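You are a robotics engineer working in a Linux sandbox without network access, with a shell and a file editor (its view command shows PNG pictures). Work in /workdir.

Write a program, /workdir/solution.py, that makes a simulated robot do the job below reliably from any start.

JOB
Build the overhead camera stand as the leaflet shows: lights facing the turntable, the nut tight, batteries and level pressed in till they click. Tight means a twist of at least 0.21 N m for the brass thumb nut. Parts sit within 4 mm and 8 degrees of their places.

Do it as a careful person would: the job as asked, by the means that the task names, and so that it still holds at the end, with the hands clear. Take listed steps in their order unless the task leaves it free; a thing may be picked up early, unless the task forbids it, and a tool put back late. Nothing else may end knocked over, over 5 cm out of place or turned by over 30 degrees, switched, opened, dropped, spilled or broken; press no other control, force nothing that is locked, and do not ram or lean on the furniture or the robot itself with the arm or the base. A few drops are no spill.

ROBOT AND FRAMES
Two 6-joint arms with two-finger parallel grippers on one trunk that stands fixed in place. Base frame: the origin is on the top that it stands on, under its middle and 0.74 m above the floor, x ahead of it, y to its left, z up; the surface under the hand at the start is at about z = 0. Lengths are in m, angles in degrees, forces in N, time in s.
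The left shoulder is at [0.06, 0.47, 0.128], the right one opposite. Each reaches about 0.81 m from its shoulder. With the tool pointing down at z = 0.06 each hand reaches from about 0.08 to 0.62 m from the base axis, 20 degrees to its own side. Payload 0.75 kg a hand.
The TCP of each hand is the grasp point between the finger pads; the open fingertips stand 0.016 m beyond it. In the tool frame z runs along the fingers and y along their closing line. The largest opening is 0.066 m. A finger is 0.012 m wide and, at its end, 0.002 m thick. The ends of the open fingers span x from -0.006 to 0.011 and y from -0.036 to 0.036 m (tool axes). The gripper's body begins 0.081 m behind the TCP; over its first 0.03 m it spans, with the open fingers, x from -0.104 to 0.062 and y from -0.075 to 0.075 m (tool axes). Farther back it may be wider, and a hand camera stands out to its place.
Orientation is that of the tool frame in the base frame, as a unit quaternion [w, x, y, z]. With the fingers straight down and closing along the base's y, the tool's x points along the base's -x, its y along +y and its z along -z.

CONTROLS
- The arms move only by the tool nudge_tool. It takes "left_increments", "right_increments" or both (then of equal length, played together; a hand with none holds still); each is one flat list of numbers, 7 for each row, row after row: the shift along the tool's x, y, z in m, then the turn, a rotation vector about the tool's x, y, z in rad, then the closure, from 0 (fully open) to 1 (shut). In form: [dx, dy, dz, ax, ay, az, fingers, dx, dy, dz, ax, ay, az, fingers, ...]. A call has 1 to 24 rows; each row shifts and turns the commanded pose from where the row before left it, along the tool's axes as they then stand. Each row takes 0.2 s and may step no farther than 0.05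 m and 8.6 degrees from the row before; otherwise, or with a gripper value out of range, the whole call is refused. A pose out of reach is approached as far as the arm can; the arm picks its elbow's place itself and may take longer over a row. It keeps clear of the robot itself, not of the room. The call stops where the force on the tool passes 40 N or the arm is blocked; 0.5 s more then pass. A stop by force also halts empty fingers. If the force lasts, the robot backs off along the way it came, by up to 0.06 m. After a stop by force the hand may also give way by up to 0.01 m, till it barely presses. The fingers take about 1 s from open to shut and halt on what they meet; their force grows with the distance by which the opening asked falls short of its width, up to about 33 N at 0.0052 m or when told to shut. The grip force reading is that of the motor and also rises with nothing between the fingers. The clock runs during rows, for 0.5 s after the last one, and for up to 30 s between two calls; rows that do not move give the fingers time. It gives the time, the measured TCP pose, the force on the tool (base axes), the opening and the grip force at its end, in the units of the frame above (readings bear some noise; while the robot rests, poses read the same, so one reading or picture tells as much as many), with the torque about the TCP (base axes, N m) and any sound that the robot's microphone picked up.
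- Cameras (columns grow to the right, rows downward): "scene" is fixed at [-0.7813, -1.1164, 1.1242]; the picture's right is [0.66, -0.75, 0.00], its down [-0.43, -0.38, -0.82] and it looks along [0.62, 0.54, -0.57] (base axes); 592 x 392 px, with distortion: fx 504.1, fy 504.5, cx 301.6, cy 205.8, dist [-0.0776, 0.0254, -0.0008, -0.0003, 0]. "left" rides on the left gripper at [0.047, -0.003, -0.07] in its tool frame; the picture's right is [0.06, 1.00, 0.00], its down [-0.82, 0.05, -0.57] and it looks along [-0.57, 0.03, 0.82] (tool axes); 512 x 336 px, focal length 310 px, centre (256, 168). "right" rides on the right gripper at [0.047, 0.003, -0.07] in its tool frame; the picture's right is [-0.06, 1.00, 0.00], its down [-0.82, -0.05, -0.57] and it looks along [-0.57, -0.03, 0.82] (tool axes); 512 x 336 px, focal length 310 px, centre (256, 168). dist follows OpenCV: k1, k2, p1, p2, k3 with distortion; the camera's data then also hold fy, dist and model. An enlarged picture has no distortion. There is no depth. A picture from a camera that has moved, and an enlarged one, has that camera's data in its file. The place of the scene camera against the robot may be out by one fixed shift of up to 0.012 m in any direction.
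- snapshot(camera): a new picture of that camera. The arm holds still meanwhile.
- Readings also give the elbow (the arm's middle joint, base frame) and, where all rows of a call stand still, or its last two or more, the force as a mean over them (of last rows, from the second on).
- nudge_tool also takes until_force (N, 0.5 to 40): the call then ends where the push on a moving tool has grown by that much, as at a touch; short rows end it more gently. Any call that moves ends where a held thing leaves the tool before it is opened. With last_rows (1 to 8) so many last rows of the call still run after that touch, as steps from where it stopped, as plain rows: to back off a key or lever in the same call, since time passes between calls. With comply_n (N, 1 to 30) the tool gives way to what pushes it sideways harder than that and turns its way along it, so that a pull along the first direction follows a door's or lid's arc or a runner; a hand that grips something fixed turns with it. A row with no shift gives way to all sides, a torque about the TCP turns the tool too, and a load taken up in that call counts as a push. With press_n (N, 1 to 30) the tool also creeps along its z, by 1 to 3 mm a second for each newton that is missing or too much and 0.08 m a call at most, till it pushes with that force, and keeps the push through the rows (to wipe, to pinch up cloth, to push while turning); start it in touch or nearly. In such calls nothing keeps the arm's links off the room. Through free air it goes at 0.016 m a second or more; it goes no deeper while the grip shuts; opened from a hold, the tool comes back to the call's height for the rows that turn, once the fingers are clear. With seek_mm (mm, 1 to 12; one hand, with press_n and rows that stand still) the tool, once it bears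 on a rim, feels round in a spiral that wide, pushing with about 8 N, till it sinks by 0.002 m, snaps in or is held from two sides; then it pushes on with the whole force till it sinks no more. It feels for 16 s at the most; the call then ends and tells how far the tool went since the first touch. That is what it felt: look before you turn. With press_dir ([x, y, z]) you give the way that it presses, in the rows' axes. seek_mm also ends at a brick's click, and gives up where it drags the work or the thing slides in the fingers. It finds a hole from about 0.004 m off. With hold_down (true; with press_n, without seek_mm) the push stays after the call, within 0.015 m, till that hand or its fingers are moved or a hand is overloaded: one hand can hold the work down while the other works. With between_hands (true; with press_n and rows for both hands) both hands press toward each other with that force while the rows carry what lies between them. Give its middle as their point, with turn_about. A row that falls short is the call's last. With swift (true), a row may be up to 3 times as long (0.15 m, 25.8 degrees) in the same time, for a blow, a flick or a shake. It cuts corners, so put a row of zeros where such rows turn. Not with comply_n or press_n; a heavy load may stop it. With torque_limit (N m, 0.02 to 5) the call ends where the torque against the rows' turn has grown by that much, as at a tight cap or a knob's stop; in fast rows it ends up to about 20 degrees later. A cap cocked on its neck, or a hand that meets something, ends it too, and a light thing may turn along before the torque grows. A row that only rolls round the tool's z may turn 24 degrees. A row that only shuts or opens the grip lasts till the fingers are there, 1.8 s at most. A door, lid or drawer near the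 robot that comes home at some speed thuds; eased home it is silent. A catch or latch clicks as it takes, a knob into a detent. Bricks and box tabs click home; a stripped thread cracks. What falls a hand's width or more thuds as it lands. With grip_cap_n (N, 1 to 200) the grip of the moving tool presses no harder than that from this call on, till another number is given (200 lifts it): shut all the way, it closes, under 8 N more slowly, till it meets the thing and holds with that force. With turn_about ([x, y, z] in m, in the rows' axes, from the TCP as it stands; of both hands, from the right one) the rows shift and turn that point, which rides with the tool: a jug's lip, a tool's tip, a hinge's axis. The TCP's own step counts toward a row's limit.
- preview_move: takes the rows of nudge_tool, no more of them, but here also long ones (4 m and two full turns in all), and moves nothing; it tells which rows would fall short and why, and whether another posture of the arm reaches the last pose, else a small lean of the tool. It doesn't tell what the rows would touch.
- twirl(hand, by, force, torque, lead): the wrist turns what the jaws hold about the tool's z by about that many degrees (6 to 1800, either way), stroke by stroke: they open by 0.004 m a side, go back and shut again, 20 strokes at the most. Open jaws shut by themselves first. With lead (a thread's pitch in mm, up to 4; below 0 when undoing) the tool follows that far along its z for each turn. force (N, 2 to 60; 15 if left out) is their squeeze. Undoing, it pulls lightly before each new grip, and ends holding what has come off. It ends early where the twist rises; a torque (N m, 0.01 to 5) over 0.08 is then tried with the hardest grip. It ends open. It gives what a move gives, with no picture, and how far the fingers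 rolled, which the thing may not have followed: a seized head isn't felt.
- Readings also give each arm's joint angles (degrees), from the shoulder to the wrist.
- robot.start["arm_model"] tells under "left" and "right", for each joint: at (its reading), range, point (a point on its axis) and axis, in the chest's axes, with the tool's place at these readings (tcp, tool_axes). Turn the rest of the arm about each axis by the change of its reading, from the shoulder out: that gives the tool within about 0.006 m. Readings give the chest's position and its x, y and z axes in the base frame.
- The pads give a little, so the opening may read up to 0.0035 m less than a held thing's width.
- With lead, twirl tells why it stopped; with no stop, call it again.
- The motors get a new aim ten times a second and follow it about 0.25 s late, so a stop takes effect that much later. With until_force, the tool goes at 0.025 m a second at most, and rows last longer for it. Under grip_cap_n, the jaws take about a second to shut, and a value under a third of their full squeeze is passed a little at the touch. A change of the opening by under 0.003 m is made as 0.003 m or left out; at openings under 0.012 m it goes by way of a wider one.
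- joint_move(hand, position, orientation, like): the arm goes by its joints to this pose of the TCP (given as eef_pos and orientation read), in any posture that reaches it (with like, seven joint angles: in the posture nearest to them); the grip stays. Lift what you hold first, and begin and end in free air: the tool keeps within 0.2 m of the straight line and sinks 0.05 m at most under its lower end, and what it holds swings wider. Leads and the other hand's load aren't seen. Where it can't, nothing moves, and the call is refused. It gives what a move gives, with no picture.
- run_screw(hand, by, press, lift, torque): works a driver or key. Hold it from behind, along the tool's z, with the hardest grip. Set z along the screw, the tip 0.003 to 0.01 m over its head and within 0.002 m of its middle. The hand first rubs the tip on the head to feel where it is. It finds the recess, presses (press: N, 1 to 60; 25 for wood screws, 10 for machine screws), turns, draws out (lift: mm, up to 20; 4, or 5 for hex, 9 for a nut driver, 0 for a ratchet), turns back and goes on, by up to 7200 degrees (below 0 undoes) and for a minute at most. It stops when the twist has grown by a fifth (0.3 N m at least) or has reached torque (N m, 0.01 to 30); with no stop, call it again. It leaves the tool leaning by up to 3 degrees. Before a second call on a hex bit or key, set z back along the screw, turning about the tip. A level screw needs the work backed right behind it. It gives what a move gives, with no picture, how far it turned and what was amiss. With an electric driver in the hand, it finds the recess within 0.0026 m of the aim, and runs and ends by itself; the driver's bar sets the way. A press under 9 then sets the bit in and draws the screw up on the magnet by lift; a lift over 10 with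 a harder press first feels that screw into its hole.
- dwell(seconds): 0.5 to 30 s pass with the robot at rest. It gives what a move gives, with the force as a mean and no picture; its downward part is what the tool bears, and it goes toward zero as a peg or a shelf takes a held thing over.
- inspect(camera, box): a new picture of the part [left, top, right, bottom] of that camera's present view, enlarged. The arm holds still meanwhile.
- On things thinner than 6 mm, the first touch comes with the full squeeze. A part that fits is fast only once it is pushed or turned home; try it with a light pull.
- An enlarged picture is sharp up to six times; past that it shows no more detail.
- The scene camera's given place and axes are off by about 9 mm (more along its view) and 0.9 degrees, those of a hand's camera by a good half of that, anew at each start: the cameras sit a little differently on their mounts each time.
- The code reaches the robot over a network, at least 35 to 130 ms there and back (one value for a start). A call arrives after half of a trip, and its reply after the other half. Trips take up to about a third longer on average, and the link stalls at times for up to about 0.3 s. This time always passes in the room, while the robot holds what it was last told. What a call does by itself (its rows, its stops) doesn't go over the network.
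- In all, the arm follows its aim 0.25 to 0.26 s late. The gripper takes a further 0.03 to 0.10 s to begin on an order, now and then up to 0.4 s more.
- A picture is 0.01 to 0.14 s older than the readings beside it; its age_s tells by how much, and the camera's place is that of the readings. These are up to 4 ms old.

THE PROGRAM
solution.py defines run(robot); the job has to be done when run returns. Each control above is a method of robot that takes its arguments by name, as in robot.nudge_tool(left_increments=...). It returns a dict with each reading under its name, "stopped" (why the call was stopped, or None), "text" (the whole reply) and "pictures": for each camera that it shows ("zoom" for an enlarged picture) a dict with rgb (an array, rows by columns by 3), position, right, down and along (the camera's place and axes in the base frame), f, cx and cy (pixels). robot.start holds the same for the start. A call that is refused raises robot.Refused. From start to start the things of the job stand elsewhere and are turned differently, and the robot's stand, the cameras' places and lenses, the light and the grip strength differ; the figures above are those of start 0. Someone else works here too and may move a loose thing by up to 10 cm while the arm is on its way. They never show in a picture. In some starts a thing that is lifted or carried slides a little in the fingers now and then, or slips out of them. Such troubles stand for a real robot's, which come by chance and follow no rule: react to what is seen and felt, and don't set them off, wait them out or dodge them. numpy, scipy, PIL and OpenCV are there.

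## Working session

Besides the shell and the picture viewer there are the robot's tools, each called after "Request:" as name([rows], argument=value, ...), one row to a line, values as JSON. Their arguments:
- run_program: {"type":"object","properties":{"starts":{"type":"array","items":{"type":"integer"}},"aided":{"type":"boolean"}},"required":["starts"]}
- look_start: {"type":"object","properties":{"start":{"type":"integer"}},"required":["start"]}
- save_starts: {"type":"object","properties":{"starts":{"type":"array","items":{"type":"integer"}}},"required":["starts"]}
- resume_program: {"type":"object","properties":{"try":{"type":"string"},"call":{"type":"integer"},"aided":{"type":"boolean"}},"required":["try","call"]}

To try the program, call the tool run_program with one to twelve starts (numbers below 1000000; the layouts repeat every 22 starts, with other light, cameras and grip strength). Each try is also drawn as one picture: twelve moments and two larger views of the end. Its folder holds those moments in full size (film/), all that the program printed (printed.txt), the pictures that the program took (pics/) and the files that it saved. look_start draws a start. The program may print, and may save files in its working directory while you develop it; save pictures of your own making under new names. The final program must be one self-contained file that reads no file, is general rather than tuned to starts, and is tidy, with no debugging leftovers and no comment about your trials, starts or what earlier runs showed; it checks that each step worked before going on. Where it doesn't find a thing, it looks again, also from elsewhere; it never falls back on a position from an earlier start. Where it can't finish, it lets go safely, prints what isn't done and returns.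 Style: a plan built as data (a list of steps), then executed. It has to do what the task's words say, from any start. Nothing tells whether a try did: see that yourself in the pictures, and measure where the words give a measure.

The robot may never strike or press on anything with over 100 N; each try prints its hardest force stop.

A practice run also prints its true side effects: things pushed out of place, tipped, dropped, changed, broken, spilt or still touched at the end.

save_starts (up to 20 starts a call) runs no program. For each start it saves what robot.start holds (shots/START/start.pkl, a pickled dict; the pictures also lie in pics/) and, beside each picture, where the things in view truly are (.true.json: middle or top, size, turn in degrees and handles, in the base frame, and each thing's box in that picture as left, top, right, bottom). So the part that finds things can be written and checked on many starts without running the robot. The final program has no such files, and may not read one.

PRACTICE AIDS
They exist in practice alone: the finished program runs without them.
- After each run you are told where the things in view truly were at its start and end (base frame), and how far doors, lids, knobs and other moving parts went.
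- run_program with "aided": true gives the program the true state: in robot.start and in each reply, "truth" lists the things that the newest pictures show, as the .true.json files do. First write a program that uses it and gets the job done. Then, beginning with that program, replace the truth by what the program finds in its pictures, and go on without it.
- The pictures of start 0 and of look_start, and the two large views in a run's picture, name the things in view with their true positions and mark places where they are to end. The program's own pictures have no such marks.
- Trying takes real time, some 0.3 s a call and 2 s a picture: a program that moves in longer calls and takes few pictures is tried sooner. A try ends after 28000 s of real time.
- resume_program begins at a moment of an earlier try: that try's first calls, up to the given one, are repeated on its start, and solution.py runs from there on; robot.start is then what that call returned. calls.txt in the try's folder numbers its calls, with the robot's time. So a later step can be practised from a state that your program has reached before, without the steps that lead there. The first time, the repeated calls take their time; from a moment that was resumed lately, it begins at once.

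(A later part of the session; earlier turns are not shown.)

```bash
cd /workdir; wc -l src/*; cat src/l_nut.py; cat src/m_mend.py
```

```text
    90 src/a_geometry.py
    50 src/b_kinematics.py
   272 src/c_shapes.py
   152 src/d_parts.py
   271 src/e_vision.py
   209 src/f_arm.py
   246 src/g_cell.py
   397 src/h_find.py
     1 src/head.txt
   173 src/i_route.py
   197 src/j_survey.py
   249 src/k_skills.py
   110 src/l_nut.py
   149 src/m_mend.py
    24 src/p_plan.py
   128 src/q_run.py
  2718 total
# ---------------------------------------------------------------- running the nut down

STROKE_STEP = 5
TIGHT, SURE_TWIST, AMPLE_TWIST = 0.21, 0.27, 0.32  # N m


def best_stroke(cell, axis, nut):
    """The arm, and its hand's poses about the nut's axis, for the best clockwise stroke from flat to flat."""
    strokes = []
    for arm in cell.arms:
        obstacles = cell.obstacles(arm, [nut], alone=True)
        for grip, _, _ in grips("y", NUT_FLATS, [(0, 0, 10.5)], tilts=range(0, 41, 8)):
            hands = turn("z", np.arange(0, -720, -STROKE_STEP)) @ grip
            joints = arm.kinematics.solve(axis @ hands)
            fine = arm.leeway(joints) > 6
            if fine.any():
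                fine[fine] = cell.room(arm, joints[fine], opening(NUT_FLATS), obstacles, enough=6) > 3
            fine[:-1] &= np.abs(np.diff(joints, axis=0)).max(1) < 3 * STROKE_STEP
            for first in range(0, len(hands) // 2, 30 // STROKE_STEP):
                angle = (np.argmin(np.r_[fine[first:], False]) - 1) * STROKE_STEP // 30 * 30
                if angle > 0:
                    stroke = slice(first, first + angle // STROKE_STEP + 1)
                    cost = 200 / angle + (180 - lean(grip)) / 30 + np.mean(12 / arm.leeway(joints[stroke]))
                    strokes.append((cost + cell.aversion(axis @ hands[first]), arm, hands[stroke]))
    if not strokes:
        raise Trouble("no hand can turn the nut")
    return min(strokes, key=lambda stroke: stroke[0])[1:]


def torque_about(arm, axis):
    return (arm.torque + np.cross((arm.frame.pose - axis)[:3, 3] / 1000, arm.force))[2]


def dry_stroke(arm, axis, length):
    """Makes the stroke in free air. Gives angles, and the torques that the joints' friction shows at them."""
    grip, angles, readings = inverse(axis) @ arm.goal_pose(), np.arange(15, length + 1, 15), []
    for angle in angles:
        arm.move(arm.joints_for(axis @ turn("z", [7.5 - angle, -angle]) @ grip))
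        readings.append(torque_about(arm, axis))
    return angles, np.convolve(np.pad(readings, 1, "edge"), np.ones(3) / 3, "valid")


def stroke(arm, axis, length, earlier):
    """Turns the gripped nut until the stroke ends, the twist is ample or the fingers slip.

    The twist is what the hand reads beyond its readings in the earlier strokes. Gives the angle and the highest twist.
    """
    arm.goal = 0.3 * arm.goal + 0.7 * arm.joints()
    arm.set_jaws(0)
    grip, gap, centre = inverse(axis) @ arm.goal_pose(), arm.gap, carry(inverse(arm.frame.pose), axis[:3, 3])
    if not NUT_FLATS - 3 < gap < NUT_FLATS + 2:
        return 0, 0.0
    angle, twist, peak, readings = 0, 0.0, 0.0, []
    while angle < length and peak < AMPLE_TWIST and (peak < TIGHT or twist > peak - 0.1):
        step = min(3 if twist > 0.08 else 12 if angle else 6, length - angle)
        angle += step
        arm.lean_on(PAD, -5 * UP)
        stopped = arm.follow(arm.joints_for(axis @ turn("z", [step / 2 - angle, -angle]) @ grip))
        readings.append((angle, torque_about(arm, axis)))
        twist = readings[-1][1] - np.median([np.interp(angle, *each) for each in earlier])
        peak = max(peak, twist)
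        aside = np.linalg.norm((carry(arm.frame.pose, centre) - axis[:3, 3])[:2])
        if stopped or abs(arm.gap - gap) > 1.2 or aside > 4:
            break
    if angle == length and peak < TIGHT:
        earlier.append(np.transpose(readings))
    return angle, peak


def tighten(cell, nut, seat):
    """Runs the nut down to its seat on the column, stroke by stroke.

    It is tight once it has stopped a stroke, and a fresh grip then meets the full twist straight away.
    """
    def axis():
        return nut.outer() @ shift(z=nut.pose[2, 3]) @ turn("z", heading(nut.pose))

    arm, hands = best_stroke(cell, axis(), nut)
    angle = length = (len(hands) - 1) * STROKE_STEP
    back, watchers = shift(z=-20), [arm]
    cell.shunned.append(axis() @ hands[0])
    cell.travel(arm, arm.kinematics.solve(axis() @ hands[0] @ shift(z=-STAND_OFF)))
    arm.set_jaws(opening(NUT_FLATS))
    confirm(cell, [close_view(cell, arm, nut)], [nut], nut.middle())
    arm.settle(axis() @ hands[0] @ back @ back, axis() @ hands[0] @ back, PAD, 1.2)
    course = arm.joints_for(np.concatenate([axis() @ hands[::6], axis() @ hands[::6] @ back @ back]))
    if cell.observe([arm.peer], carry(nut.world(), nut.shape.corners), course=course):
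        watchers.append(arm.peer)
    else:
        cell.travel_alone(arm.peer, PARKED)
    earlier, unseen, stalls, twist = [dry_stroke(arm, axis(), length)], 0, 0, 0.0
    for _ in range(4000 // length + 4):
        arm.move(arm.joints_for(axis() @ hands[round(angle / STROKE_STEP)::-3] @ back))
        close_in(arm, axis() @ hands[0] @ back, axis() @ hands[0])
        met_before, (angle, twist) = twist > TIGHT, stroke(arm, axis(), length, earlier)
        arm.strain = np.zeros(6)
        arm.move([arm.goal])
        arm.set_jaws(opening(NUT_FLATS))
        arm.glide(arm.goal_pose() @ back)
        unseen += angle
        if unseen > 230 or angle < length or twist > TIGHT:
            nut.anchor(nut.pose @ turn("z", -(angle % 30)), spread((0.4, 0.4, 1.5, 1, 1, 8)), nut.parent)
            confirm(cell, [close_view(cell, each, nut) for each in watchers], [nut], nut.middle())
            unseen, stalls, down = 0, stalls + (angle < length), (nut.pose - seat)[2, 3] < 2
            if down and met_before and angle <= 45 and twist > (SURE_TWIST if stalls < 4 else TIGHT):
                arm.glide(arm.goal_pose() @ back)
                return
            if stalls > 6:
                break
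    raise Trouble("the nut doesn't come tight")
# ---------------------------------------------------------------- mending what went wrong

SLID_IN_HAND = (7, 0.5, 7, 1.5, 18, 1.5)
RUN_UP = 12.0
PUSHING = all_round(DOWN @ np.array([*turn("y", [0, 20, -20, 40, -40, 55, -55]), *turn("x", [22, -22])]), 30) @ shift(*-TIP)


def withdraw(cell, arm):
    """Takes a hand out of a tight place, upward or along its fingers, whichever leaves more room."""
    arm.strain = np.zeros(6)
    if not arm.held and arm.closure == 1:
        arm.set_jaws(arm.gap + 12)
    obstacles, share = cell.obstacles(arm) + cell.ghosts(), np.linspace(0, 1, 7)
    ways = [shift(z=up * share) @ arm.goal_pose() @ shift(z=-back * share) for up, back in ((55, 0), (0, 50), (35, 35))]
    rooms = [cell.room(arm, arm.joints_for(way), arm.gap, obstacles, arm.held) for way in ways]
    if rooms[0][0] < 15:
        worth = [room.sum() - 200 * (arm.leeway(arm.joints_for(way[-1])) < -2) for room, way in zip(rooms, ways)]
        arm.glide(ways[np.argmax(worth)][-1])


def lay_aside(cell, arm):
    """Lets go of the held thing, turned as it is, just over the nearest free place on the table."""
    thing, hand, (x0, x1, y0, y1) = arm.held, arm.frame.pose, cell.table
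    points = np.vstack([carry(hand, np.vstack([LOWEST_POINTS, TIP])), carry(thing.world(), thing.kind.cloud.points)])
    places = grid(np.arange(x0 + 80, x1 - 80, 25), np.arange(y0 + 80, y1 - 80, 25), [6 - points[:, 2].min()])
    moves = places - [*thing.middle()[:2], 0]
    hands = shift(*moves[np.argsort(np.linalg.norm(moves, axis=1))].T) @ hand
    hands = hands[np.isfinite(reach_cost(arm, shift(z=10) @ hands, LIFT))]
    hands = hands[cell.room(arm, arm.kinematics.solve(hands), arm.gap + 14, cell.obstacles(arm)[1:], thing, 25) > 24]
    if len(hands):
        cell.travel(arm, arm.kinematics.solve(shift(z=LIFT) @ hands[0]))
        arm.follow(arm.line(arm.goal_pose(), hands[0], 5), until_force=TOUCH)
    thing.rested = thing.world()
    cell.lose(thing)
    let_go(arm, arm.gap + 14)


def pushers(cell, thing, others, way, length):
    """(cost, arm, hand's first pose) for the best way of each arm to push a thing that far with its shut fingers."""
    points = carry(thing.world(), thing.shape.edges.point) - thing.middle()
    behind = np.min(points @ way, where=np.abs(points @ np.cross(way, UP)) < 7, initial=0) - RUN_UP
    hands = shift(*thing.middle() + behind * way - 2 * UP) @ PUSHING
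    hands = hands[room_between(sum(hand_clouds(hands, 0), []), [(thing.shape, thing.world())], np.full(len(hands), 3.0)) > 1]
    stroke = np.linspace(0, length + RUN_UP, 4)[:, None] * way
    course = shift(*np.vstack([stroke, [LIFT / 2 * UP, LIFT * UP, stroke[-1] + LIFT * UP]]).T)[:, None] @ hands
    for arm in cell.arms:
        costs = reach_cost(arm, course[[0, 3]], LIFT).max(0) + cell.aversion(hands)
        for poses in course:
            fine = np.isfinite(costs)
            room = cell.room(arm, arm.kinematics.solve(poses[fine]), 0, others, enough=8)
            costs[fine] += np.where(room > 0.5, (8 - room) / 16, np.inf)
        if np.isfinite(costs).any():
            yield costs.min(), arm, hands[np.argmin(costs)]


def shoves(cell, route):
    """(cost, arm, hand's first pose, way, length) for the pushes that are open; they cost less where a hand can take the thing afterwards."""
    thing, lengths = route.thing, np.arange(0, 121, 10)
    others = [(each.shape, each.world()) for each in cell.things if each not in cell.family(thing)]
    others += cell.fixtures[1:] + list(cell.feet.values())
    longest = thing.world()[:2, np.argmax(thing.shape.high - thing.shape.low)]
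    for way in turn("z", np.arctan2(*longest[::-1]) / DEG + np.arange(0, 360, 15))[:, :3, 0]:
        poses = shift(*(lengths[:, None] * way).T) @ thing.world()
        room = room_between([(thing.kind.cloud, shift(z=4) @ poses)], others, np.full(len(poses), 9.0))
        free = (np.minimum.accumulate(room) > min(room[0], 0) - 3) & in_the_open(cell, carry(poses, thing.shape.middle))
        for length, pose in zip(lengths[3::3][free[3::3]], poses[3::3][free[3::3]]):
            there = Stations(route, pose[None], LIFT)
            there.check(0)
            left = min(there.cost.min(), 12) - min(np.isfinite(there.cost).sum() / len(thing.twins), 8) / 4
            for cost, arm, hand in pushers(cell, thing, others, way, length):
                yield cost + left + abs(length - 60) / 100, arm, hand, way, length


def shove(cell, route):
    """Pushes a thing that no hand can take out of its tight spot, with the shut fingers."""
    choices, thing = list(shoves(cell, route)), route.thing
    if choices:
        _, arm, hand, way, length = min(choices, key=lambda choice: choice[0])
        cell.shunned.append(hand)
        cell.travel(arm, arm.kinematics.solve(shift(z=LIFT) @ hand))
        arm.set_jaws(0)
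        arm.settle(shift(z=LIFT) @ hand, shift(z=LIFT - 20) @ hand, TIP, 1.2)
        arm.run_in(shift(z=LIFT) @ hand, hand)
        thing.lie_at(shift(*length * way) @ thing.world())
        cell.lose(thing)
        arm.move(arm.line(hand, shift(*(length + RUN_UP - 3) * way) @ hand, 5), until_force=TOUCH)
        arm.glide(shift(*LIFT * UP - 6 * way) @ arm.goal_pose())


def check_grip(cell, arm):
    """Finds out whether a hand still holds its thing."""
    arm.send([arm.aim] * 3)
    arm.held_gap = arm.gap
    if arm.gap < 1:
        cell.lose(arm.held)
        arm.held = None


def retrace(cell, thing):
    """Looks again for a thing that seemed to be missing, and first for what it stands on."""
    arm = cell.holder(thing)
    if arm:
        pad = inverse(thing.pose) @ shift(*PAD)
        thing.anchor(thing.pose, spread(SLID_IN_HAND, pad), arm.frame)
        try:
            examine(cell, thing)
            thing.anchor(thing.pose, spread(IN_HAND, inverse(thing.pose) @ shift(*PAD)), arm.frame)
        except Missing:
            lay_aside(cell, arm)
        return
    try:
        for each in thing.lineage()[::-1]:
            examine(cell, each)
    except Missing as missing:
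        cell.lose(missing.thing)


def account_for(cell):
    """Finds the lost things, and looks again at those that may have been knocked."""
    cleared = {thing for thing in cell.things if thing.kind is LEAFLET or cell.holder(thing)}
    while cell.lost or cell.suspects:
        thing = next(iter(cell.lost or cell.suspects))
        if thing in cell.lost:
            find(cell, thing, cell.lost[thing], 110)
            del cell.lost[thing]
        elif cell.suspects.pop(0) not in cleared:
            retrace(cell, thing)
        cleared.add(thing)


def mend(cell, trouble, stubborn):
    """Frees the hands after a trouble and finds out where everything is. A stubborn thing is measured afresh."""
    for arm in cell.arms:
        if arm.held:
            check_grip(cell, arm)
    for arm in cell.arms:
        withdraw(cell, arm)
    if isinstance(trouble, Missing) and trouble.thing not in cell.lost:
        retrace(cell, trouble.thing)
    if isinstance(trouble, Stuck):
        stubborn = trouble.route.thing
        if not cell.holder(stubborn):
            shove(cell, trouble.route)
    fresh = stubborn in cell.lost
    account_for(cell)
    if stubborn and cell.holder(stubborn):
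        lay_aside(cell, cell.holder(stubborn))
    elif stubborn and not fresh:
        cell.lose(stubborn)
```

```bash
cd /workdir; cat src/f_arm.py; cat src/b_kinematics.py
```

```text
# ---------------------------------------------------------------- one arm with its hand and camera

HAND_DOUBT = spread((2, 2, 2, 0.4, 0.4, 0.4))
PARKED = np.array([6.0, -30, 100, 0, 80, 0])
FRICTION = np.array([0.13, 0.5, 0.55, 0.2, 0.15, 0.5])
TOUCH, FIRM_PUSH = 26.0, 33.0
STIFFNESS = np.array([2500, 4700, 4200, 1200, 1500, 500])  # N mm for each degree


class Trouble(Exception):
    """Something went wrong that another try may mend."""


class Failure(Exception):
    """The job can't be finished."""


class Arm:
    """Knows where its hand truly is: the motors' angles plus fixed offsets, corrected locally by pictures.

    The joints trail their orders. So each order leads the goal by the friction, in degrees, and by a learnt bias.
    """

    def __init__(self, robot, hand):
        self.robot, self.hand, self.peer, self.held = robot, hand, None, None
        self.kinematics = Kinematics(robot.start, hand)
        self.aim = pose_from_reading(robot.start, hand)
        self.mount = inverse(self.aim) @ told_camera(robot.start["pictures"][hand])
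        self.whole, self.table_tone = Picture(robot.start["pictures"][hand], self, None), np.zeros(3)
        self.offsets, self.bias, self.play, self.strain = np.zeros((4, 6))
        self.motors = self.goal = self.kinematics.solve(self.aim)
        self.frame, self.friction, self.closure, self.clicks = Frame(self.aim), FRICTION, 0.0, 0
        self.held_gap, self.adrift, self.trail = 0.0, True, [PARKED]
        self.note(robot.start)

    def note(self, reply):
        drift = self.drift()
        self.motors = self.kinematics.solve(pose_from_reading(reply, self.hand))
        self.gap = reply[self.hand + "_finger_gap"] * 1000
        self.force, self.torque = np.array(reply[self.hand + "_wrist_force"]), np.array(reply[self.hand + "_torque"])
        self.frame.anchor(drift @ self.kinematics.forward(self.joints()), HAND_DOUBT)

    def moved(self, reply):
        """Takes in the reply to a move. Earlier pictures keep the frame that the hand had then."""
        self.frame = copy(self.frame)
        if self.held:
            self.held.parent = self.frame
        self.clicks += any(sound in reply["text"].partition("heard:")[2] for sound in ("snap", "click"))
        self.note(reply)
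        self.peer.note(reply)

    def joints(self):
        return self.motors + self.offsets

    def drift(self):
        return self.frame.pose @ inverse(self.kinematics.forward(self.joints()))

    def joints_for(self, pose):
        return self.kinematics.solve(inverse(self.drift()) @ pose)

    def goal_pose(self):
        return self.drift() @ self.kinematics.forward(self.goal)

    def leeway(self, joints):
        return np.minimum(self.kinematics.leeway(joints), self.kinematics.leeway(joints - self.offsets))

    def bodies(self, joints=None):
        """(shape, frame) for each link, as they stand or in another posture."""
        chain = self.kinematics.chain(self.joints() if joints is None else joints)
        hand = self.frame if joints is None else Frame(chain[-1])
        return [(FINGERS[side], Frame(shift(y=side * self.gap / 2), parent=hand)) for side in FINGERS] + [
            (HAND, hand), (LOWER_ARM, Frame(chain[2])), (TOP_ARM, Frame(chain[1]))]

    def space(self, postures):
        """(shape, pose) for each link in each of the postures."""
        return [(shape, frame.world()) for joints in postures for shape, frame in self.bodies(joints)]

    def clouds(self, joints, gap, load=None):
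        """(cloud, poses) for postures: of the hand's body, of the fingers with a held load, and of the links."""
        chain = self.kinematics.chain(joints)
        body, fingers = hand_clouds(chain[-1], gap)
        return (body, fingers + ([(load.kind.cloud, chain[-1] @ load.pose)] if load else []),
                [(cloud, chain[2]) for cloud in LOWER_ARM_CLOUDS] + [(cloud, chain[1]) for cloud in TOP_ARM_CLOUDS])

    def order(self, joints):
        self.play, self.goal = np.clip(self.play + (joints - self.goal) / 0.2, -1, 1), joints
        return joints - self.offsets + self.bias + self.play * self.friction + self.strain

    def reset_aim(self, joints):
        """Goes a short way in free air by an absolute order, so that the commanded pose is known."""
        order = self.order(joints)
        pose = self.kinematics.forward(order)
        self.moved(self.robot.joint_move(hand=self.hand, position=(pose[:3, 3] / 1000).tolist(),
                                         orientation=np.roll(Rotation.from_matrix(pose[:3, :3]).as_quat(), 1).tolist(),
                                         like=np.insert(order, 2, 0).tolist()))
        self.aim, self.adrift = pose, False

    def send(self, poses, **options):
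        """Commands these poses, one to a row. Tells why it was stopped, if it was."""
        for first in range(0, len(poses), 24):
            aims = np.concatenate([[self.aim], poses[first:first + 24]])
            steps = step_of(inverse(aims[:-1]) @ aims[1:]) * np.repeat([0.001, DEG], 3)
            rows = np.c_[steps.round(7), np.full(len(steps), self.closure)]
            reply = self.robot.nudge_tool(**{self.hand + "_increments": rows.ravel().tolist()}, **options)
            self.aim = aims[-1]
            self.moved(reply)
            stopped = reply["stopped"] or ("out of reach" if "out of reach" in reply["text"] else None)
            if stopped:
                self.aim, self.goal, self.adrift = pose_from_reading(reply, self.hand), self.joints(), True
                return stopped
            if any(arm.held and arm.gap < arm.held_gap / 2 for arm in (self, self.peer)):
                return "the held thing slipped"
        return None

    def follow(self, path, stride=45.0, **options):
        """Moves through joint angles, in rows that the robot takes."""
        orders, poses = [self.kinematics.solve(self.aim), *map(self.order, path)], []
        for here, there in zip(orders, orders[1:]):
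            rows = 1
            while True:
                stretch = self.kinematics.forward(np.linspace(here, there, rows + 1))
                distance, angle = gap_between(stretch[:-1], stretch[1:])
                if distance.max() < stride and angle.max() < 8.3 and np.abs(there - here).max() < 12 * rows:
                    break
                rows += 1
            poses += list(stretch[1:])
        return self.send(poses, **options)

    def move(self, path, stride=45.0, **options):
        stopped = self.follow(path, stride, **options)
        if stopped:
            raise Trouble(f"the {self.hand} arm was stopped ({stopped})")

    def learn(self, gain):
        """Corrects the bias by what the last move through free air missed."""
        self.bias = np.clip(self.bias + gain * np.clip(self.goal - self.joints(), -2.5, 2.5), -6, 6)

    def line(self, start, end, stride):
        """Joint angles along a straight line, with both its ends."""
        step = step_of(inverse(start) @ end)
        rows = int(max(np.linalg.norm(step[:3]) / stride, np.linalg.norm(step[3:]) / 4)) + 1
        path = self.joints_for(start @ motion(np.linspace(0, 1, rows + 1)[:, None] * step))
        if self.leeway(path).min() < min(-3, self.leeway(self.goal) - 1) or np.abs(path - self.goal).max() > 90:
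            raise Trouble(f"the {self.hand} arm can't reach there")
        return path

    def glide(self, pose, stride=8.0):
        path = self.line(self.goal_pose(), pose, stride)
        self.move([0.8 * path[0] + 0.2 * path[1], *path[1:]])

    def run_in(self, start, end, slack=0.7):
        """Runs along a line. Each joint first takes up its slack, which makes the run much the same each time.

        Tells by how much more each joint trailed than its friction accounts for.
        """
        path = self.line(start, end, 5.0)
        back = np.where(path[0] < path[-1], -slack, slack)
        self.move([path[0] + back])
        play, miss = self.play, self.goal - self.joints()
        self.move([path[0] + back / 2, *path], until_force=TOUCH)
        return (self.play - play) / 4 * (self.goal - self.joints() - miss)

    def settle(self, start, end, tip, tolerance, tries=4):
        """Repeats a run through free air until the hand's point tip ends where it should, sideways above all."""
        way = unit((end - start)[:3, 3])
        for gain in (0.9, 0.7, 0.5, 0.5, 0.5, 0.5)[:tries]:
            friction = np.clip(self.friction + 0.5 * self.run_in(start, end), 0.6 * FRICTION, 2.4 * FRICTION)
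            self.friction, self.bias = friction, self.bias - self.play * (friction - self.friction)
            miss = carry(self.frame.pose, tip) - carry(end, tip)
            close = np.linalg.norm(miss - 0.6 * (miss @ way) * way) < tolerance
            self.learn(0.5 if close else gain)
            if close:
                return

    def lean_on(self, tip, force):
        """From now on, orders lead the goal by as much as makes the hand's point tip push with that force."""
        chain = self.kinematics.chain(self.goal)
        levers = [np.cross(frame[:3, axis], carry(chain[-1], tip) - frame[:3, 3])
                  for frame, axis in zip(chain, (2, 1, 1, 2, 1, 2))]
        self.strain = self.kinematics.sense * (np.array(levers) @ force) / STIFFNESS

    def press(self, tip):
        """Pushes the hand's point tip straight down, harder and harder, till something clicks.

        It circles a little, so that the part doesn't jam. The joints' friction takes a share of the push, so the
        last step goes up to the robot's own limit.
        """
        start, clicks, aside, force = self.frame.pose, self.clicks, np.zeros(3), 6
        while force < 75:
            last = self.clicks > clicks or self.force[2] > FIRM_PUSH
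            force += 14 if last and self.clicks == clicks else 4
            self.lean_on(tip, aside - force * UP)
            circle = 3 * turn("z", np.arange(0, 361, 45))[:, :3, 0] if force > 20 and not last else np.zeros((0, 3))
            stopped = self.follow(self.joints_for(shift(*np.vstack([circle, np.zeros((3, 3))]).T) @ start))
            gone = carry(self.frame.pose, tip) - carry(start, tip)
            aside[:2] = np.clip(aside[:2] - 0.5 * gone[:2], -6, 6)
            if last or stopped or np.linalg.norm(gone[:2]) > 12:
                break
        self.strain = np.zeros(6)
        self.follow([self.joints_for(shift(z=gone[2] + 3) @ start)] * 2)

    def relax(self):
        """Orders the joints to where they are, so that the hand doesn't spring aside when it lets go."""
        self.goal, self.play, self.strain = self.joints(), np.zeros(6), np.zeros(6)
        self.move([self.goal])

    def set_jaws(self, gap):
        self.closure = float(np.clip(1 - gap / WIDEST, 0, 1))
        self.send([self.aim])
# ---------------------------------------------------------------- arm kinematics

UPPER_ARM, ELBOW_OFFSET, FOREARM, HAND_LENGTH = 300.0, 60.0, 300.0, 200.0
LINKS = shift(x=[0, 0, ELBOW_OFFSET, 0, 0, 0], z=[0, 0, UPPER_ARM, FOREARM, 0, 0])
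DOWN = turn("y", 180)


def pose_from_reading(reading, hand):
    w, x, y, z = reading[hand + "_orientation"]
    pose = shift(*np.array(reading[hand + "_eef_pos"]) * 1000)
    pose[:3, :3] = Rotation.from_quat([x, y, z, w]).as_matrix()
    return pose


class Kinematics:
    """Six joints: waist, shoulder, elbow, forearm roll, wrist pitch and wrist roll."""

    def __init__(self, start, hand):
        model = start["arm_model"][hand]
        self.shoulder = (np.array(start["chest position"]) + model["point"][1]) * 1000
        self.sense = np.array([model["axis"][0][2], 1, 1] * 2)[[0, 1, 2, 3, 4, 0]]
        self.limits = np.array(model["range"])[[0, 1, 3, 4, 5, 6]]

    def chain(self, joints):
        """The frames after each joint, and last the tool's."""
        pose, frames = shift(*self.shoulder), []
        for link, axis, angle in zip(LINKS, "zyyzyz", np.moveaxis(joints * self.sense, -1, 0)):
            pose = pose @ link @ turn(axis, angle)
            frames.append(pose)
        return frames + [pose @ shift(z=HAND_LENGTH)]

    def forward(self, joints):
        return self.chain(joints)[-1]

    def solve(self, pose):
        """The joints for tool poses, with the elbow up and the wrist bent forward; stretched where out of reach."""
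        x, y, z = np.moveaxis(pose[..., :3, 3] - HAND_LENGTH * pose[..., :3, 2] - self.shoulder, -1, 0)
        upper, crook = np.hypot(UPPER_ARM, ELBOW_OFFSET), np.arctan2(ELBOW_OFFSET, UPPER_ARM)
        bend = np.arccos(np.clip((x * x + y * y + z * z - upper ** 2 - FOREARM ** 2) / (2 * upper * FOREARM), -1, 1))
        rise = np.arctan2(np.hypot(x, y), z) - np.arctan2(FOREARM * np.sin(bend), upper + FOREARM * np.cos(bend))
        wrist = inverse(turn("z", np.arctan2(y, x) / DEG) @ turn("y", (rise + bend) / DEG)) @ pose
        angles = [np.arctan2(y, x), rise - crook, bend + crook, np.arctan2(wrist[..., 1, 2], wrist[..., 0, 2]),
                  np.arccos(np.clip(wrist[..., 2, 2], -1, 1)), np.arctan2(wrist[..., 2, 1], -wrist[..., 2, 0])]
        return np.stack(angles, -1) / DEG * self.sense

    def leeway(self, joints):
        """Degrees left to the nearest joint stop, stretched elbow or straight wrist."""
        low = np.maximum(self.limits[:, 0], [-150, -180, 22, -110, 14, -180])
        high = np.minimum(self.limits[:, 1], [150, 180, 180, 110, 180, 180])
        return np.min(np.minimum(joints - low, high - joints) * [1, 1, 0.5, 1, 0.5, 1], -1)
```

```bash
cd /workdir; cat src/g_cell.py; cat src/i_route.py
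```

```text
# ---------------------------------------------------------------- the work place: what stands where, ways and views

MARGIN, OWN_MARGIN, ELBOW_ROOM = 22.0, 30.0, 100.0
STAND_OFF, LIFT, FAR = 50.0, 45.0, 2000.0
NOWHERE = shift(z=-FAR)
JOINT_WEIGHTS = np.array([1, 1, 1, 0.7, 0.7, 0.5])
LOOSE = (2.5, 2.5, 0.3, 0.3, 0.3, 2.0)
SEATED = (0.7, 0.7, 0.6, 2.5, 2.5, 2.0)
IN_HAND = (2.5, 0.4, 2.5, 1.0, 4.0, 1.0)


class Thing(Frame):
    """Something on the table, in a hand or on another thing; built tells that it is in its final place.

    As long as it is known which end was up, that end stays up.
    """

    def __init__(self, kind, pose, doubt=None, parent=None):
        super().__init__(pose, doubt, parent)
        self.kind, self.shape, self.name, self.built = kind, kind.shape, kind.name, False
        self.twins, self.rested = kind.twins[lean(kind.twins) < 90], NOWHERE

    def middle(self):
        return carry(self.world(), self.shape.middle)

    def rested_near(self, point):
        return np.linalg.norm((carry(self.rested, self.shape.middle) - point) * [1, 1, 0.2]) < 60

    def turn_over(self, twin):
        """Describes the same thing by one of its twin poses."""
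        back = adjoint(inverse(twin))
        self.anchor(self.pose @ twin, back @ self.doubt @ back.T, self.parent)

    def lie_at(self, pose, doubt=LOOSE):
        """Puts it on the table, doubted along the table's axes."""
        self.anchor(pose, spread(doubt, inverse(pose) @ shift(*carry(pose, self.shape.middle))))


class Cell:
    def __init__(self, robot):
        self.robot = robot
        self.arms = [Arm(robot, "left"), Arm(robot, "right")]
        self.arms[0].peer, self.arms[1].peer = self.arms[::-1]
        self.things, self.base, self.shunned, self.suspects, self.lost = [], None, [], [], {}
        self.feet = {arm: (FOOT, shift(*arm.kinematics.shoulder[:2])) for arm in self.arms}
        self.set_table(-2000, 2000, -2000, 2000)

    def set_table(self, *edges):
        """Gives the table's edges, back, front, right and left. Beyond the last three there may be walls."""
        self.table = x0, x1, y0, y1 = edges
        front, right, left = x1 + 30, min(y0 - 35, -590), max(y1 + 35, 590)
        blocks = [(x0, x1, y0, y1, -100, 0), (front, front + 100, right, left, -100, 1200),
                  (-600, front, right - 100, right, -100, 1200), (-600, front, left, left + 100, -100, 1200)]
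        shapes = [Shape(taper((*sides, low), (*sides, high)), spacing=500) for *sides, low, high in blocks]
        self.fixtures = [(shape, np.eye(4)) for shape in shapes + [MAST]]

    def family(self, thing):
        """A thing and all that it carries."""
        return [thing] + [each for each in self.things if thing in each.lineage()[1:]]

    def lose(self, thing):
        """Notes that a thing has to be searched for; so have the parts on it, if it may have fallen over."""
        poses = {each: each.world() for each in (self.family(thing) if thing.kind.tumbles else [thing])}
        for each, pose in poses.items():
            self.lost.setdefault(each, carry(pose, each.shape.middle))
            each.built, each.rested = each is self.base, each.rested if self.holder(each) else pose
            each.lie_at(NOWHERE)

    def free_arms(self):
        return [arm for arm in self.arms if not arm.held]

    def lift_for(self, thing):
        """How far a thing has to be raised to come clear of what it sits in."""
        lifts, family = np.arange(LIFT, 100, 15), self.family(thing)
        others = [(each.shape, each.world()) for each in self.things if each not in family]
        room = room_between([(thing.kind.cloud, shift(z=lifts) @ thing.world())], others, np.full(len(lifts), 6.0))
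        return lifts[np.argmax(room)]

    def aversion(self, hands):
        """A cost for hand poses that have been tried in vain."""
        return sum((np.abs(hands - pose) @ [1, 1, 1, 0.02] < 0.45).all(-1) for pose in self.shunned)

    def holder(self, thing):
        return next((arm for arm in self.arms if arm.held is thing), None)

    def obstacles(self, arm, without=(), alone=False):
        """(shape, pose) for all that an arm has to keep clear of; alone leaves out the other arm."""
        found = self.fixtures + [self.feet[arm.peer]]
        found += [(thing.shape, thing.world()) for thing in self.things if thing is not arm.held and thing not in without]
        return found + ([] if alone else arm.peer.space([None]))

    def ghosts(self):
        """(shape, pose) for the lost things as they last rested, for they may well be there still."""
        return [(each.shape, thing.rested @ inverse(thing.world()) @ each.world())
                for thing in self.lost for each in self.family(thing)]

    def room(self, arm, joints, gap, obstacles, load=None, enough=MARGIN):
        """The clearance in each of the postures; load is a held thing. The arm's own foot is given a wider berth."""
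        hand, fingers, links = arm.clouds(joints, gap, load)
        room = room_between(hand + fingers + links, obstacles, np.full(len(joints), float(enough)))
        room = room_between(hand, [self.feet[arm]], room + OWN_MARGIN) - OWN_MARGIN
        return room_between(hand + fingers, [self.feet[arm], (TOP_ARM, links[-1][1])], 2.5 * room) / 2.5

    def way(self, arm, goal, slope=1.0):
        """The corners of a free way through joint space, or None. From its ends on it gains room by slope for a degree."""
        ends, rng = np.array([arm.joints(), goal]), np.random.default_rng(0)
        obstacles = self.obstacles(arm) + self.ghosts()
        poses = arm.kinematics.forward(ends)
        nodes = [ends, arm.trail, np.c_[ends[:, :1], np.tile(PARKED[1:5], (2, 1)), ends[:, 5:]]]
        nodes += [arm.kinematics.solve(shift(z=up) @ poses @ shift(z=-back))
                  for up, back in ((30, 0), (0, 40), (70, 0), (40, 60), (130, 0), (100, 100), (200, 40))]
        nodes = np.concatenate(nodes)
        mixed = np.einsum("nk,nkj->nj", rng.dirichlet([1, 1, 1], 90), nodes[rng.integers(len(nodes), size=(90, 3))])
        nodes = np.concatenate([nodes, mixed + rng.normal(0, 12, mixed.shape) - [0, 8, 0, 0, 0, 0]])
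        room = self.room(arm, nodes, arm.gap, obstacles, arm.held)
        nodes = nodes[(np.arange(len(nodes)) < 2) | (arm.leeway(nodes) > 0) & (room > min(room[:2].min(), 12))]
        length = np.linalg.norm((nodes[:, None] - nodes) * JOINT_WEIGHTS, axis=-1) + 8
        free = set()
        for _ in range(150):
            total, before = dijkstra(length, indices=0, return_predecessors=True)
            if not np.isfinite(total[1]):
                return None
            route = [1]
            while route[0]:
                route.insert(0, before[route[0]])
            for a, b in zip(route, route[1:]):
                if (a, b) not in free:
                    line = np.linspace(nodes[a], nodes[b], int(length[a, b] / 2))
                    from_ends = np.linalg.norm((line[:, None] - ends) * JOINT_WEIGHTS, axis=-1)
                    need = np.minimum(room[:2] + slope * from_ends, MARGIN).min(1) - 2
                    if np.any(self.room(arm, line, arm.gap, obstacles, arm.held) < need):
                        length[a, b] = length[b, a] = np.inf
                        break
                    free.add((a, b))
            else:
                return nodes[route[1:]]
        return None

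    def travel(self, arm, goal):
        """Takes an arm to a posture, first sending the other one home if it is in the way."""
        other = arm.peer
        clouds = sum(arm.clouds(goal[None], WIDEST, arm.held), [])
        crowded = room_between(clouds, other.space([None]), np.array([ELBOW_ROOM]))[0] < ELBOW_ROOM
        way = None if crowded and not other.held else self.way(arm, goal)
        if way is None and not other.held and np.abs(other.joints() - PARKED).max() > 5:
            home = self.way(other, PARKED)
            if home is None:
                self.travel_alone(arm, PARKED)
            self.travel_alone(other, PARKED, home)
        self.travel_alone(arm, goal, way)

    def travel_alone(self, arm, goal, way=None):
        for slope in (1.0, 0.25):
            way = self.way(arm, goal, slope) if way is None else way
        if way is None:
            raise Trouble(f"no free way for the {arm.hand} arm")
        arm.frame.pose, arm.trail = arm.kinematics.forward(arm.joints()), [*arm.trail[-4:], arm.joints(), *way[:-1]]
        arm.move(way)
        if arm.adrift:
            arm.reset_aim(goal)
        arm.learn(0.4)

    def shoot(self, arm, target=None, field=None):
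        """A picture from a hand; with a target, enlarged to show about field across."""
        eye = Frame(arm.mount, parent=arm.frame)
        bodies = arm.bodies()[:2] + arm.peer.bodies()
        whole, size = arm.whole, arm.whole.size
        if target is not None:
            ahead = carry(inverse(eye.world()), target)
            half = size / 2 * np.clip(field * whole.f / max(ahead[2], 1) / size[0], 1 / 6, 1)
            if half[0] < 0.4 * size[0]:
                middle = np.clip(whole.project(ahead), half, size - half)
                window = np.round(np.r_[middle - half, middle + half]).astype(int).tolist()
                return Picture(self.robot.inspect(camera=arm.hand, box=window)["pictures"]["zoom"], arm, eye, bodies)
        return Picture(self.robot.snapshot(camera=arm.hand)["pictures"][arm.hand], arm, eye, bodies)

    def sightings(self, pictures, wanted):
        """All that the pictures may show; the wanted things, and fingers that hold one of them, are fitted."""
        hands = [thing.parent for thing in wanted if self.holder(thing)]
        found = [Sighting(picture, shape, frame, frame.parent in hands)
                 for picture in pictures for shape, frame in picture.bodies]
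        found += [Sighting(picture, shape, Frame(pose), False)
                  for picture in pictures for shape, pose in self.fixtures[1:]]
        return found + [Sighting(picture, thing.shape, thing, thing in wanted)
                        for picture in pictures for thing in self.things]

    def see(self, pictures, wanted, unsure=()):
        """Fits things and hands to pictures; held and unsure things are searched for within their doubt."""
        sightings = self.sightings(pictures, wanted)
        held = [thing for thing in wanted if self.holder(thing)]
        steady = [thing for thing in wanted if thing not in held]
        eyes = [(picture.eye.parent, [s for s in sightings if s.picture is picture]) for picture in pictures]
        by_steady = [(picture.eye.parent, self.sightings([picture], steady)) for picture in pictures]
        in_hand = [(thing, some) for hand, some in eyes for thing in held if thing.parent is hand]
        things = [(thing, sightings) for thing in dict.fromkeys([*unsure, *held])]
        fit(sightings, [[], in_hand + eyes + things, by_steady + things if held else things + eyes])
        return sightings

    def near(self, point, distance):
        return [thing for thing in self.things
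                if thing.shape.box_distance(carry(inverse(thing.world()), point)) < distance]

    def viewpoints(self, arm, points, before=(), course=(), heights=(25, 40, 55), distances=(190, 260, 350)):
        """(worth, arm, posture) for the best views of the points, from elsewhere than the pictures before.

        They leave the other arm room for the postures of its course.
        """
        target = points.mean(0)
        around, height, distance = grid(np.arange(0, 360, 15), heights, distances).T
        eyes = shift(*target) @ turn("z", around) @ turn("y", -90 - height) @ shift(z=-distance)
        aslant = np.ones(len(eyes))
        for picture in before:
            aslant *= np.linalg.norm(np.cross(eyes[:, :3, 2], unit(target - picture.eye.world()[:3, 3])), axis=1)
        cameras = eyes[:, None] @ turn("z", np.arange(0, 360, 30)) @ turn("x", -14)
        joints = arm.kinematics.solve(cameras @ inverse(arm.mount))
        effort = np.linalg.norm((joints - arm.joints()) * JOINT_WEIGHTS, axis=-1)
        effort[arm.leeway(joints) < 6] = np.inf
        eye, roll = np.repeat(np.arange(len(eyes)), 3), np.argsort(effort, 1)[:, :3].ravel()
        eye, roll = (index[np.isfinite(effort[eye, roll])] for index in (eye, roll))
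        obstacles = self.obstacles(arm)
        shunned = obstacles + self.ghosts() + arm.peer.space(course)
        roomy = self.room(arm, joints[eye, roll], WIDEST, shunned, enough=30) > 29
        eye, roll = eye[roomy], roll[roomy]
        if not len(eye):
            return []
        rays = eyes[eye, None, :3, 3] - points
        starts = points + 2.5 * unit(rays)
        hidden = np.zeros(len(eye) * len(points), bool)
        for shape, pose in obstacles[1:]:
            back = inverse(pose)
            hidden |= shape.blocks(carry(back, starts.reshape(-1, 3)), rays.reshape(-1, 3) @ back[:3, :3].T)
        shown = 1 - hidden.reshape(len(eye), -1).mean(1)
        worth = shown / max(shown.max(), 0.01) * aslant[eye] - effort[eye, roll] / 900 - distance[eye] / 2500
        return [(worth[k], arm, joints[eye[k], roll[k]]) for k in np.argsort(-worth)[[0, 1, 3, 6, 10, 20][:len(eye) // 4]]]

    def observe(self, arms, points, before=(), field=200, **limits):
        """A picture of the points from a fresh viewpoint, or None if the arms can get to none."""
        choices = [choice for arm in arms for choice in self.viewpoints(arm, points, before, **limits)]
        for _, arm, joints in sorted(choices, key=lambda choice: -choice[0]):
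            if arm.gap < WIDEST - 3:
                arm.set_jaws(WIDEST)
            way = self.way(arm, joints)
            if way is not None:
                self.travel_alone(arm, joints, way)
                return self.shoot(arm, points.mean(0), field)
        return None
# ---------------------------------------------------------------- choosing hands, grips and ways to pass a thing on

RELAY_COST, HANDOVER_COST = 4.0, 5.0
LOWEST_POINTS = np.vstack([solid.high for solid in HAND.solids] + [solid.low for solid in HAND.solids])
AIR_PLACES = shift(x=[250, 200, 300], z=[260, 340, 340])
AIR_TURNS = np.array([np.eye(4), *turn("x", [-90, -45, 45, 90]), *turn("y", [-90, -45, 45, 90])])
Move = namedtuple("Move", "arm grip width to pose")


class Stuck(Trouble):
    """No chain of grips takes a thing to its place."""

    def __init__(self, route):
        super().__init__(f"no way to take the {route.thing.name} to its place")
        self.route = route


def reach_cost(arm, hands, lift):
    """How awkward each hand pose is, with its way in along the fingers and its way up."""
    cost = np.full(hands.shape[:-2], np.inf)
    fine = (hands[..., 2, 2] < 0.15) & ((hands[..., 2, :3] @ LOWEST_POINTS.T).min(-1) + hands[..., 2, 3] > 8)
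    hands = hands[fine]
    joints = arm.kinematics.solve(np.array([hands, hands @ shift(z=-STAND_OFF), shift(z=lift) @ hands]))
    leeway = np.where(np.ptp(joints, axis=0).max(-1) < 60, arm.leeway(joints).min(0), 0)
    stretch = np.maximum(np.linalg.norm(hands[:, :2, 3] - arm.kinematics.shoulder[:2], axis=1) - 500, 0)
    awkward = ((180 - lean(hands)) / 45) ** 2 + (joints[0, :, 3] / 70) ** 2 + (stretch / 130) ** 2
    cost[fine] = np.where(leeway > 3, awkward + 12 / np.maximum(leeway, 1), np.inf)
    return cost


class Stations:
    """Poses of a thing, with the cost of holding it there for each pose, arm, twin and grip."""

    def __init__(self, route, poses, lift):
        self.route, self.poses, self.lift, self.checked = route, poses, lift, set()
        self.cost = np.array([[reach_cost(arm, self.hands(index), lift) for arm in route.cell.arms]
                              for index in range(len(poses))], np.float32).reshape(-1, 2, *route.holds.shape[:2])

    def hands(self, index):
        return self.poses[index] @ self.route.holds

    def check(self, index, with_other_arm=False):
        """Adds what is in the way at one station to its costs. Tells whether that was new."""
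        if index in self.checked:
            return False
        self.checked.add(index)
        cell, thing = self.route.cell, self.route.thing
        for arm, cost in zip(cell.arms, self.cost[index]):
            obstacles = cell.obstacles(arm, [thing], alone=not with_other_arm)
            for up, back, width in ((0, 0, 0), (0, STAND_OFF / 2, 0), (0, STAND_OFF, WIDEST), (self.lift / 2, 0, 0), (self.lift, 0, 0)):
                fine = np.nonzero(np.isfinite(cost))
                hands = shift(z=up) @ self.hands(index)[fine] @ shift(z=-back)
                gaps = opening(np.maximum(thing.kind.widths[fine[1]], width))
                room = cell.room(arm, arm.kinematics.solve(hands), gaps, obstacles, enough=12)
                cost[fine] += np.where(room > 1, 0.6 * (1 - room / 12) ** 2, np.inf)
            cost += cell.aversion(self.hands(index))
        return True


class Route:
    """The cheapest chain of grips that takes a thing to a pose, if need be by the table or from hand to hand."""

    def __init__(self, cell, thing, goal, lift, keep_grip):
        self.cell, self.thing = cell, thing
        self.grips, self.holder, self.keep_grip = thing.kind.grips.copy(), cell.holder(thing), keep_grip
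        if keep_grip:
            distance, angle = gap_between(thing.twins[:, None] @ self.grips, inverse(thing.pose))
            twin, self.present = np.unravel_index(np.argmin(distance + angle), distance.shape)
            thing.turn_over(thing.twins[twin])
            self.grips[self.present] = inverse(thing.pose)
        self.holds = thing.twins[:, None] @ self.grips
        self.seat = Stations(self, goal[None], lift)
        self.seat.check(0)
        self.table = self.air = self.clash = None

    def first_costs(self):
        """The cost of starting with each arm, twin and grip."""
        cost = np.full(self.seat.cost.shape[1:], np.inf)
        if self.keep_grip:
            cost[self.cell.arms.index(self.holder), 0, self.present] = 0
            return cost
        start = Stations(self, self.thing.world()[None], 0 if self.holder else self.cell.lift_for(self.thing))
        if self.holder:
            start.cost[0, self.cell.arms.index(self.holder)] = np.inf
        start.check(0, with_other_arm=bool(self.holder))
        return start.cost[0] + self.thing.kind.grip_costs

    def table_poses(self):
        """Ways to set the thing down on free spots, spread over the part of the table that the arms share best."""
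        cell, kind, (x0, x1, y0, y1) = self.cell, self.thing.kind, self.cell.table
        spots = grid(np.arange(x0 + 60, x1 - 60, 30), np.arange(max(y0 + 60, -480), min(y1 - 60, 480), 30))
        poses = shift(*spots.T)[:, None] @ all_round(kind.rests, 45)
        obstacles = cell.obstacles(cell.arms[0], [self.thing], alone=True)[1:] + [cell.feet[cell.arms[0]]]
        room = room_between([(kind.cloud, poses.reshape(-1, 4, 4))], obstacles, np.full(poses.size // 16, 35.0))
        room = room.reshape(poses.shape[:2])
        farthest = np.max([np.linalg.norm(spots - arm.kinematics.shoulder[:2], axis=1) for arm in cell.arms], 0)
        chosen = []
        for index in np.argsort(farthest - 4 * room.max(1, initial=0)):
            if np.any(room[index] > 14) and np.all(np.linalg.norm(spots[chosen] - spots[index], axis=1) > 70):
                chosen.append(index)
        return poses[chosen[:14]][room[chosen[:14]] > 14]

    def add_relays(self):
        self.table = Stations(self, self.table_poses(), LIFT)
        self.table.cost[lean(self.table.poses) > 45] += 1
        poses = AIR_PLACES[:, None, None] @ turn("z", np.arange(0, 360, 45))[:, None] @ AIR_TURNS
        self.air = Stations(self, poses.reshape(-1, 4, 4) @ shift(*-self.thing.shape.middle), 0)
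        distance = np.linalg.norm(carry(self.grips, PAD)[:, None, None] - carry(self.holds, PAD), axis=-1)
        apart = np.einsum("gi,thi->gth", self.grips[:, :3, 2], self.holds[..., :3, 2]) < 0.4
        crossed = np.abs(np.einsum("gi,thi->gth", self.grips[:, :3, 1], self.holds[..., :3, 1])) < 0.3
        self.clash = np.where(apart & (crossed | (distance > 20)), 0, np.inf).astype(np.float32)
        self.cleared = set()

    def check_clash(self, grip):
        """Rules out the second hand's grips that would meet the first hand. Tells whether that was new."""
        if grip in self.cleared:
            return False
        self.cleared.add(grip)
        fine, widths = np.nonzero(np.isfinite(self.clash[grip])), self.thing.kind.widths
        second = sum(hand_clouds(self.holds[fine], opening(widths[fine[1]])), [])
        first = [(HAND, self.grips[grip])] + [
            (FINGERS[side], self.grips[grip] @ shift(y=side * widths[grip] / 2)) for side in FINGERS]
        room = room_between(second, first, np.full(len(fine[0]), 16.0))
        self.clash[grip][fine] = np.where(room > 7, 1 - room / 16, np.inf)
        return True

    def taking(self, stations, rest):
        return stations.cost + (rest + self.thing.kind.grip_costs).astype(np.float32)[:, None]

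    def onward(self, rest):
        """Given the cost still to come for each arm and grip: that of going by each table and air station first."""
        by_table = self.table.cost.min(2) + self.taking(self.table, rest).min((1, 2, 3), keepdims=True)[:, 0] + RELAY_COST
        by_air = self.air.cost[:, :, 0] + HANDOVER_COST
        for giver in (0, 1):
            taking = self.taking(self.air, rest)[:, 1 - giver].reshape(len(by_air), -1)
            best = np.argsort(taking, 1)[:, :60]
            both = self.clash.reshape(len(self.grips), -1)[:, best] + np.take_along_axis(taking, best, 1)
            by_air[:, giver] += both.min(2).T
        return {"table": (self.table, by_table), "air": (self.air, by_air)}

    def chain(self, first):
        """The cheapest moves by the costs known so far, each as (arm, twin, grip, to, stations, index)."""
        levels = [{"seat": (self.seat, self.seat.cost.min(2))}]
        rests = [self.seat.cost[0].min(1)]
        for _ in range(3 if self.table else 0):
            levels.append({**levels[0], **self.onward(rests[-1])})
            rests.append(np.concatenate([cost for _, cost in levels[-1].values()]).min(0))
        total, moves = first + rests.pop()[:, None], []
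        if np.isinf(total).all():
            raise Stuck(self)
        while True:
            (arm, twin, grip), ways = np.unravel_index(np.argmin(total), total.shape), levels.pop()
            to = min(ways, key=lambda name: ways[name][1][:, arm, grip].min(initial=np.inf))
            stations, index = ways[to][0], np.argmin(ways[to][1][:, arm, grip])
            moves.append((arm, twin, grip, to, stations, index))
            if to == "seat":
                return moves
            total = self.taking(stations, rests.pop())[index]
            if to == "air":
                total[arm], total[1 - arm] = np.inf, total[1 - arm] + self.clash[grip]

    def best(self):
        """The next move: which arm holds the thing how, and where it takes it."""
        first, direct = self.first_costs(), self.seat.cost[0].min(1)[:, None]
        if not (first + direct).min() < first.min() + direct.min() + RELAY_COST:
            self.add_relays()
        moves = self.chain(first)
        while any([stations.check(index) | (to == "air" and self.check_clash(grip))
                   for _, _, grip, to, stations, index in moves]):
            moves = self.chain(first)
        (arm, twin, grip, to, stations, index), thing = moves[0], self.thing
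        pose = stations.poses[index] @ thing.twins[0 if to == "air" else np.argmin(stations.cost[index, arm, :, grip])]
        return Move(self.cell.arms[arm], self.holds[twin, grip], thing.kind.widths[grip], to, pose)
```

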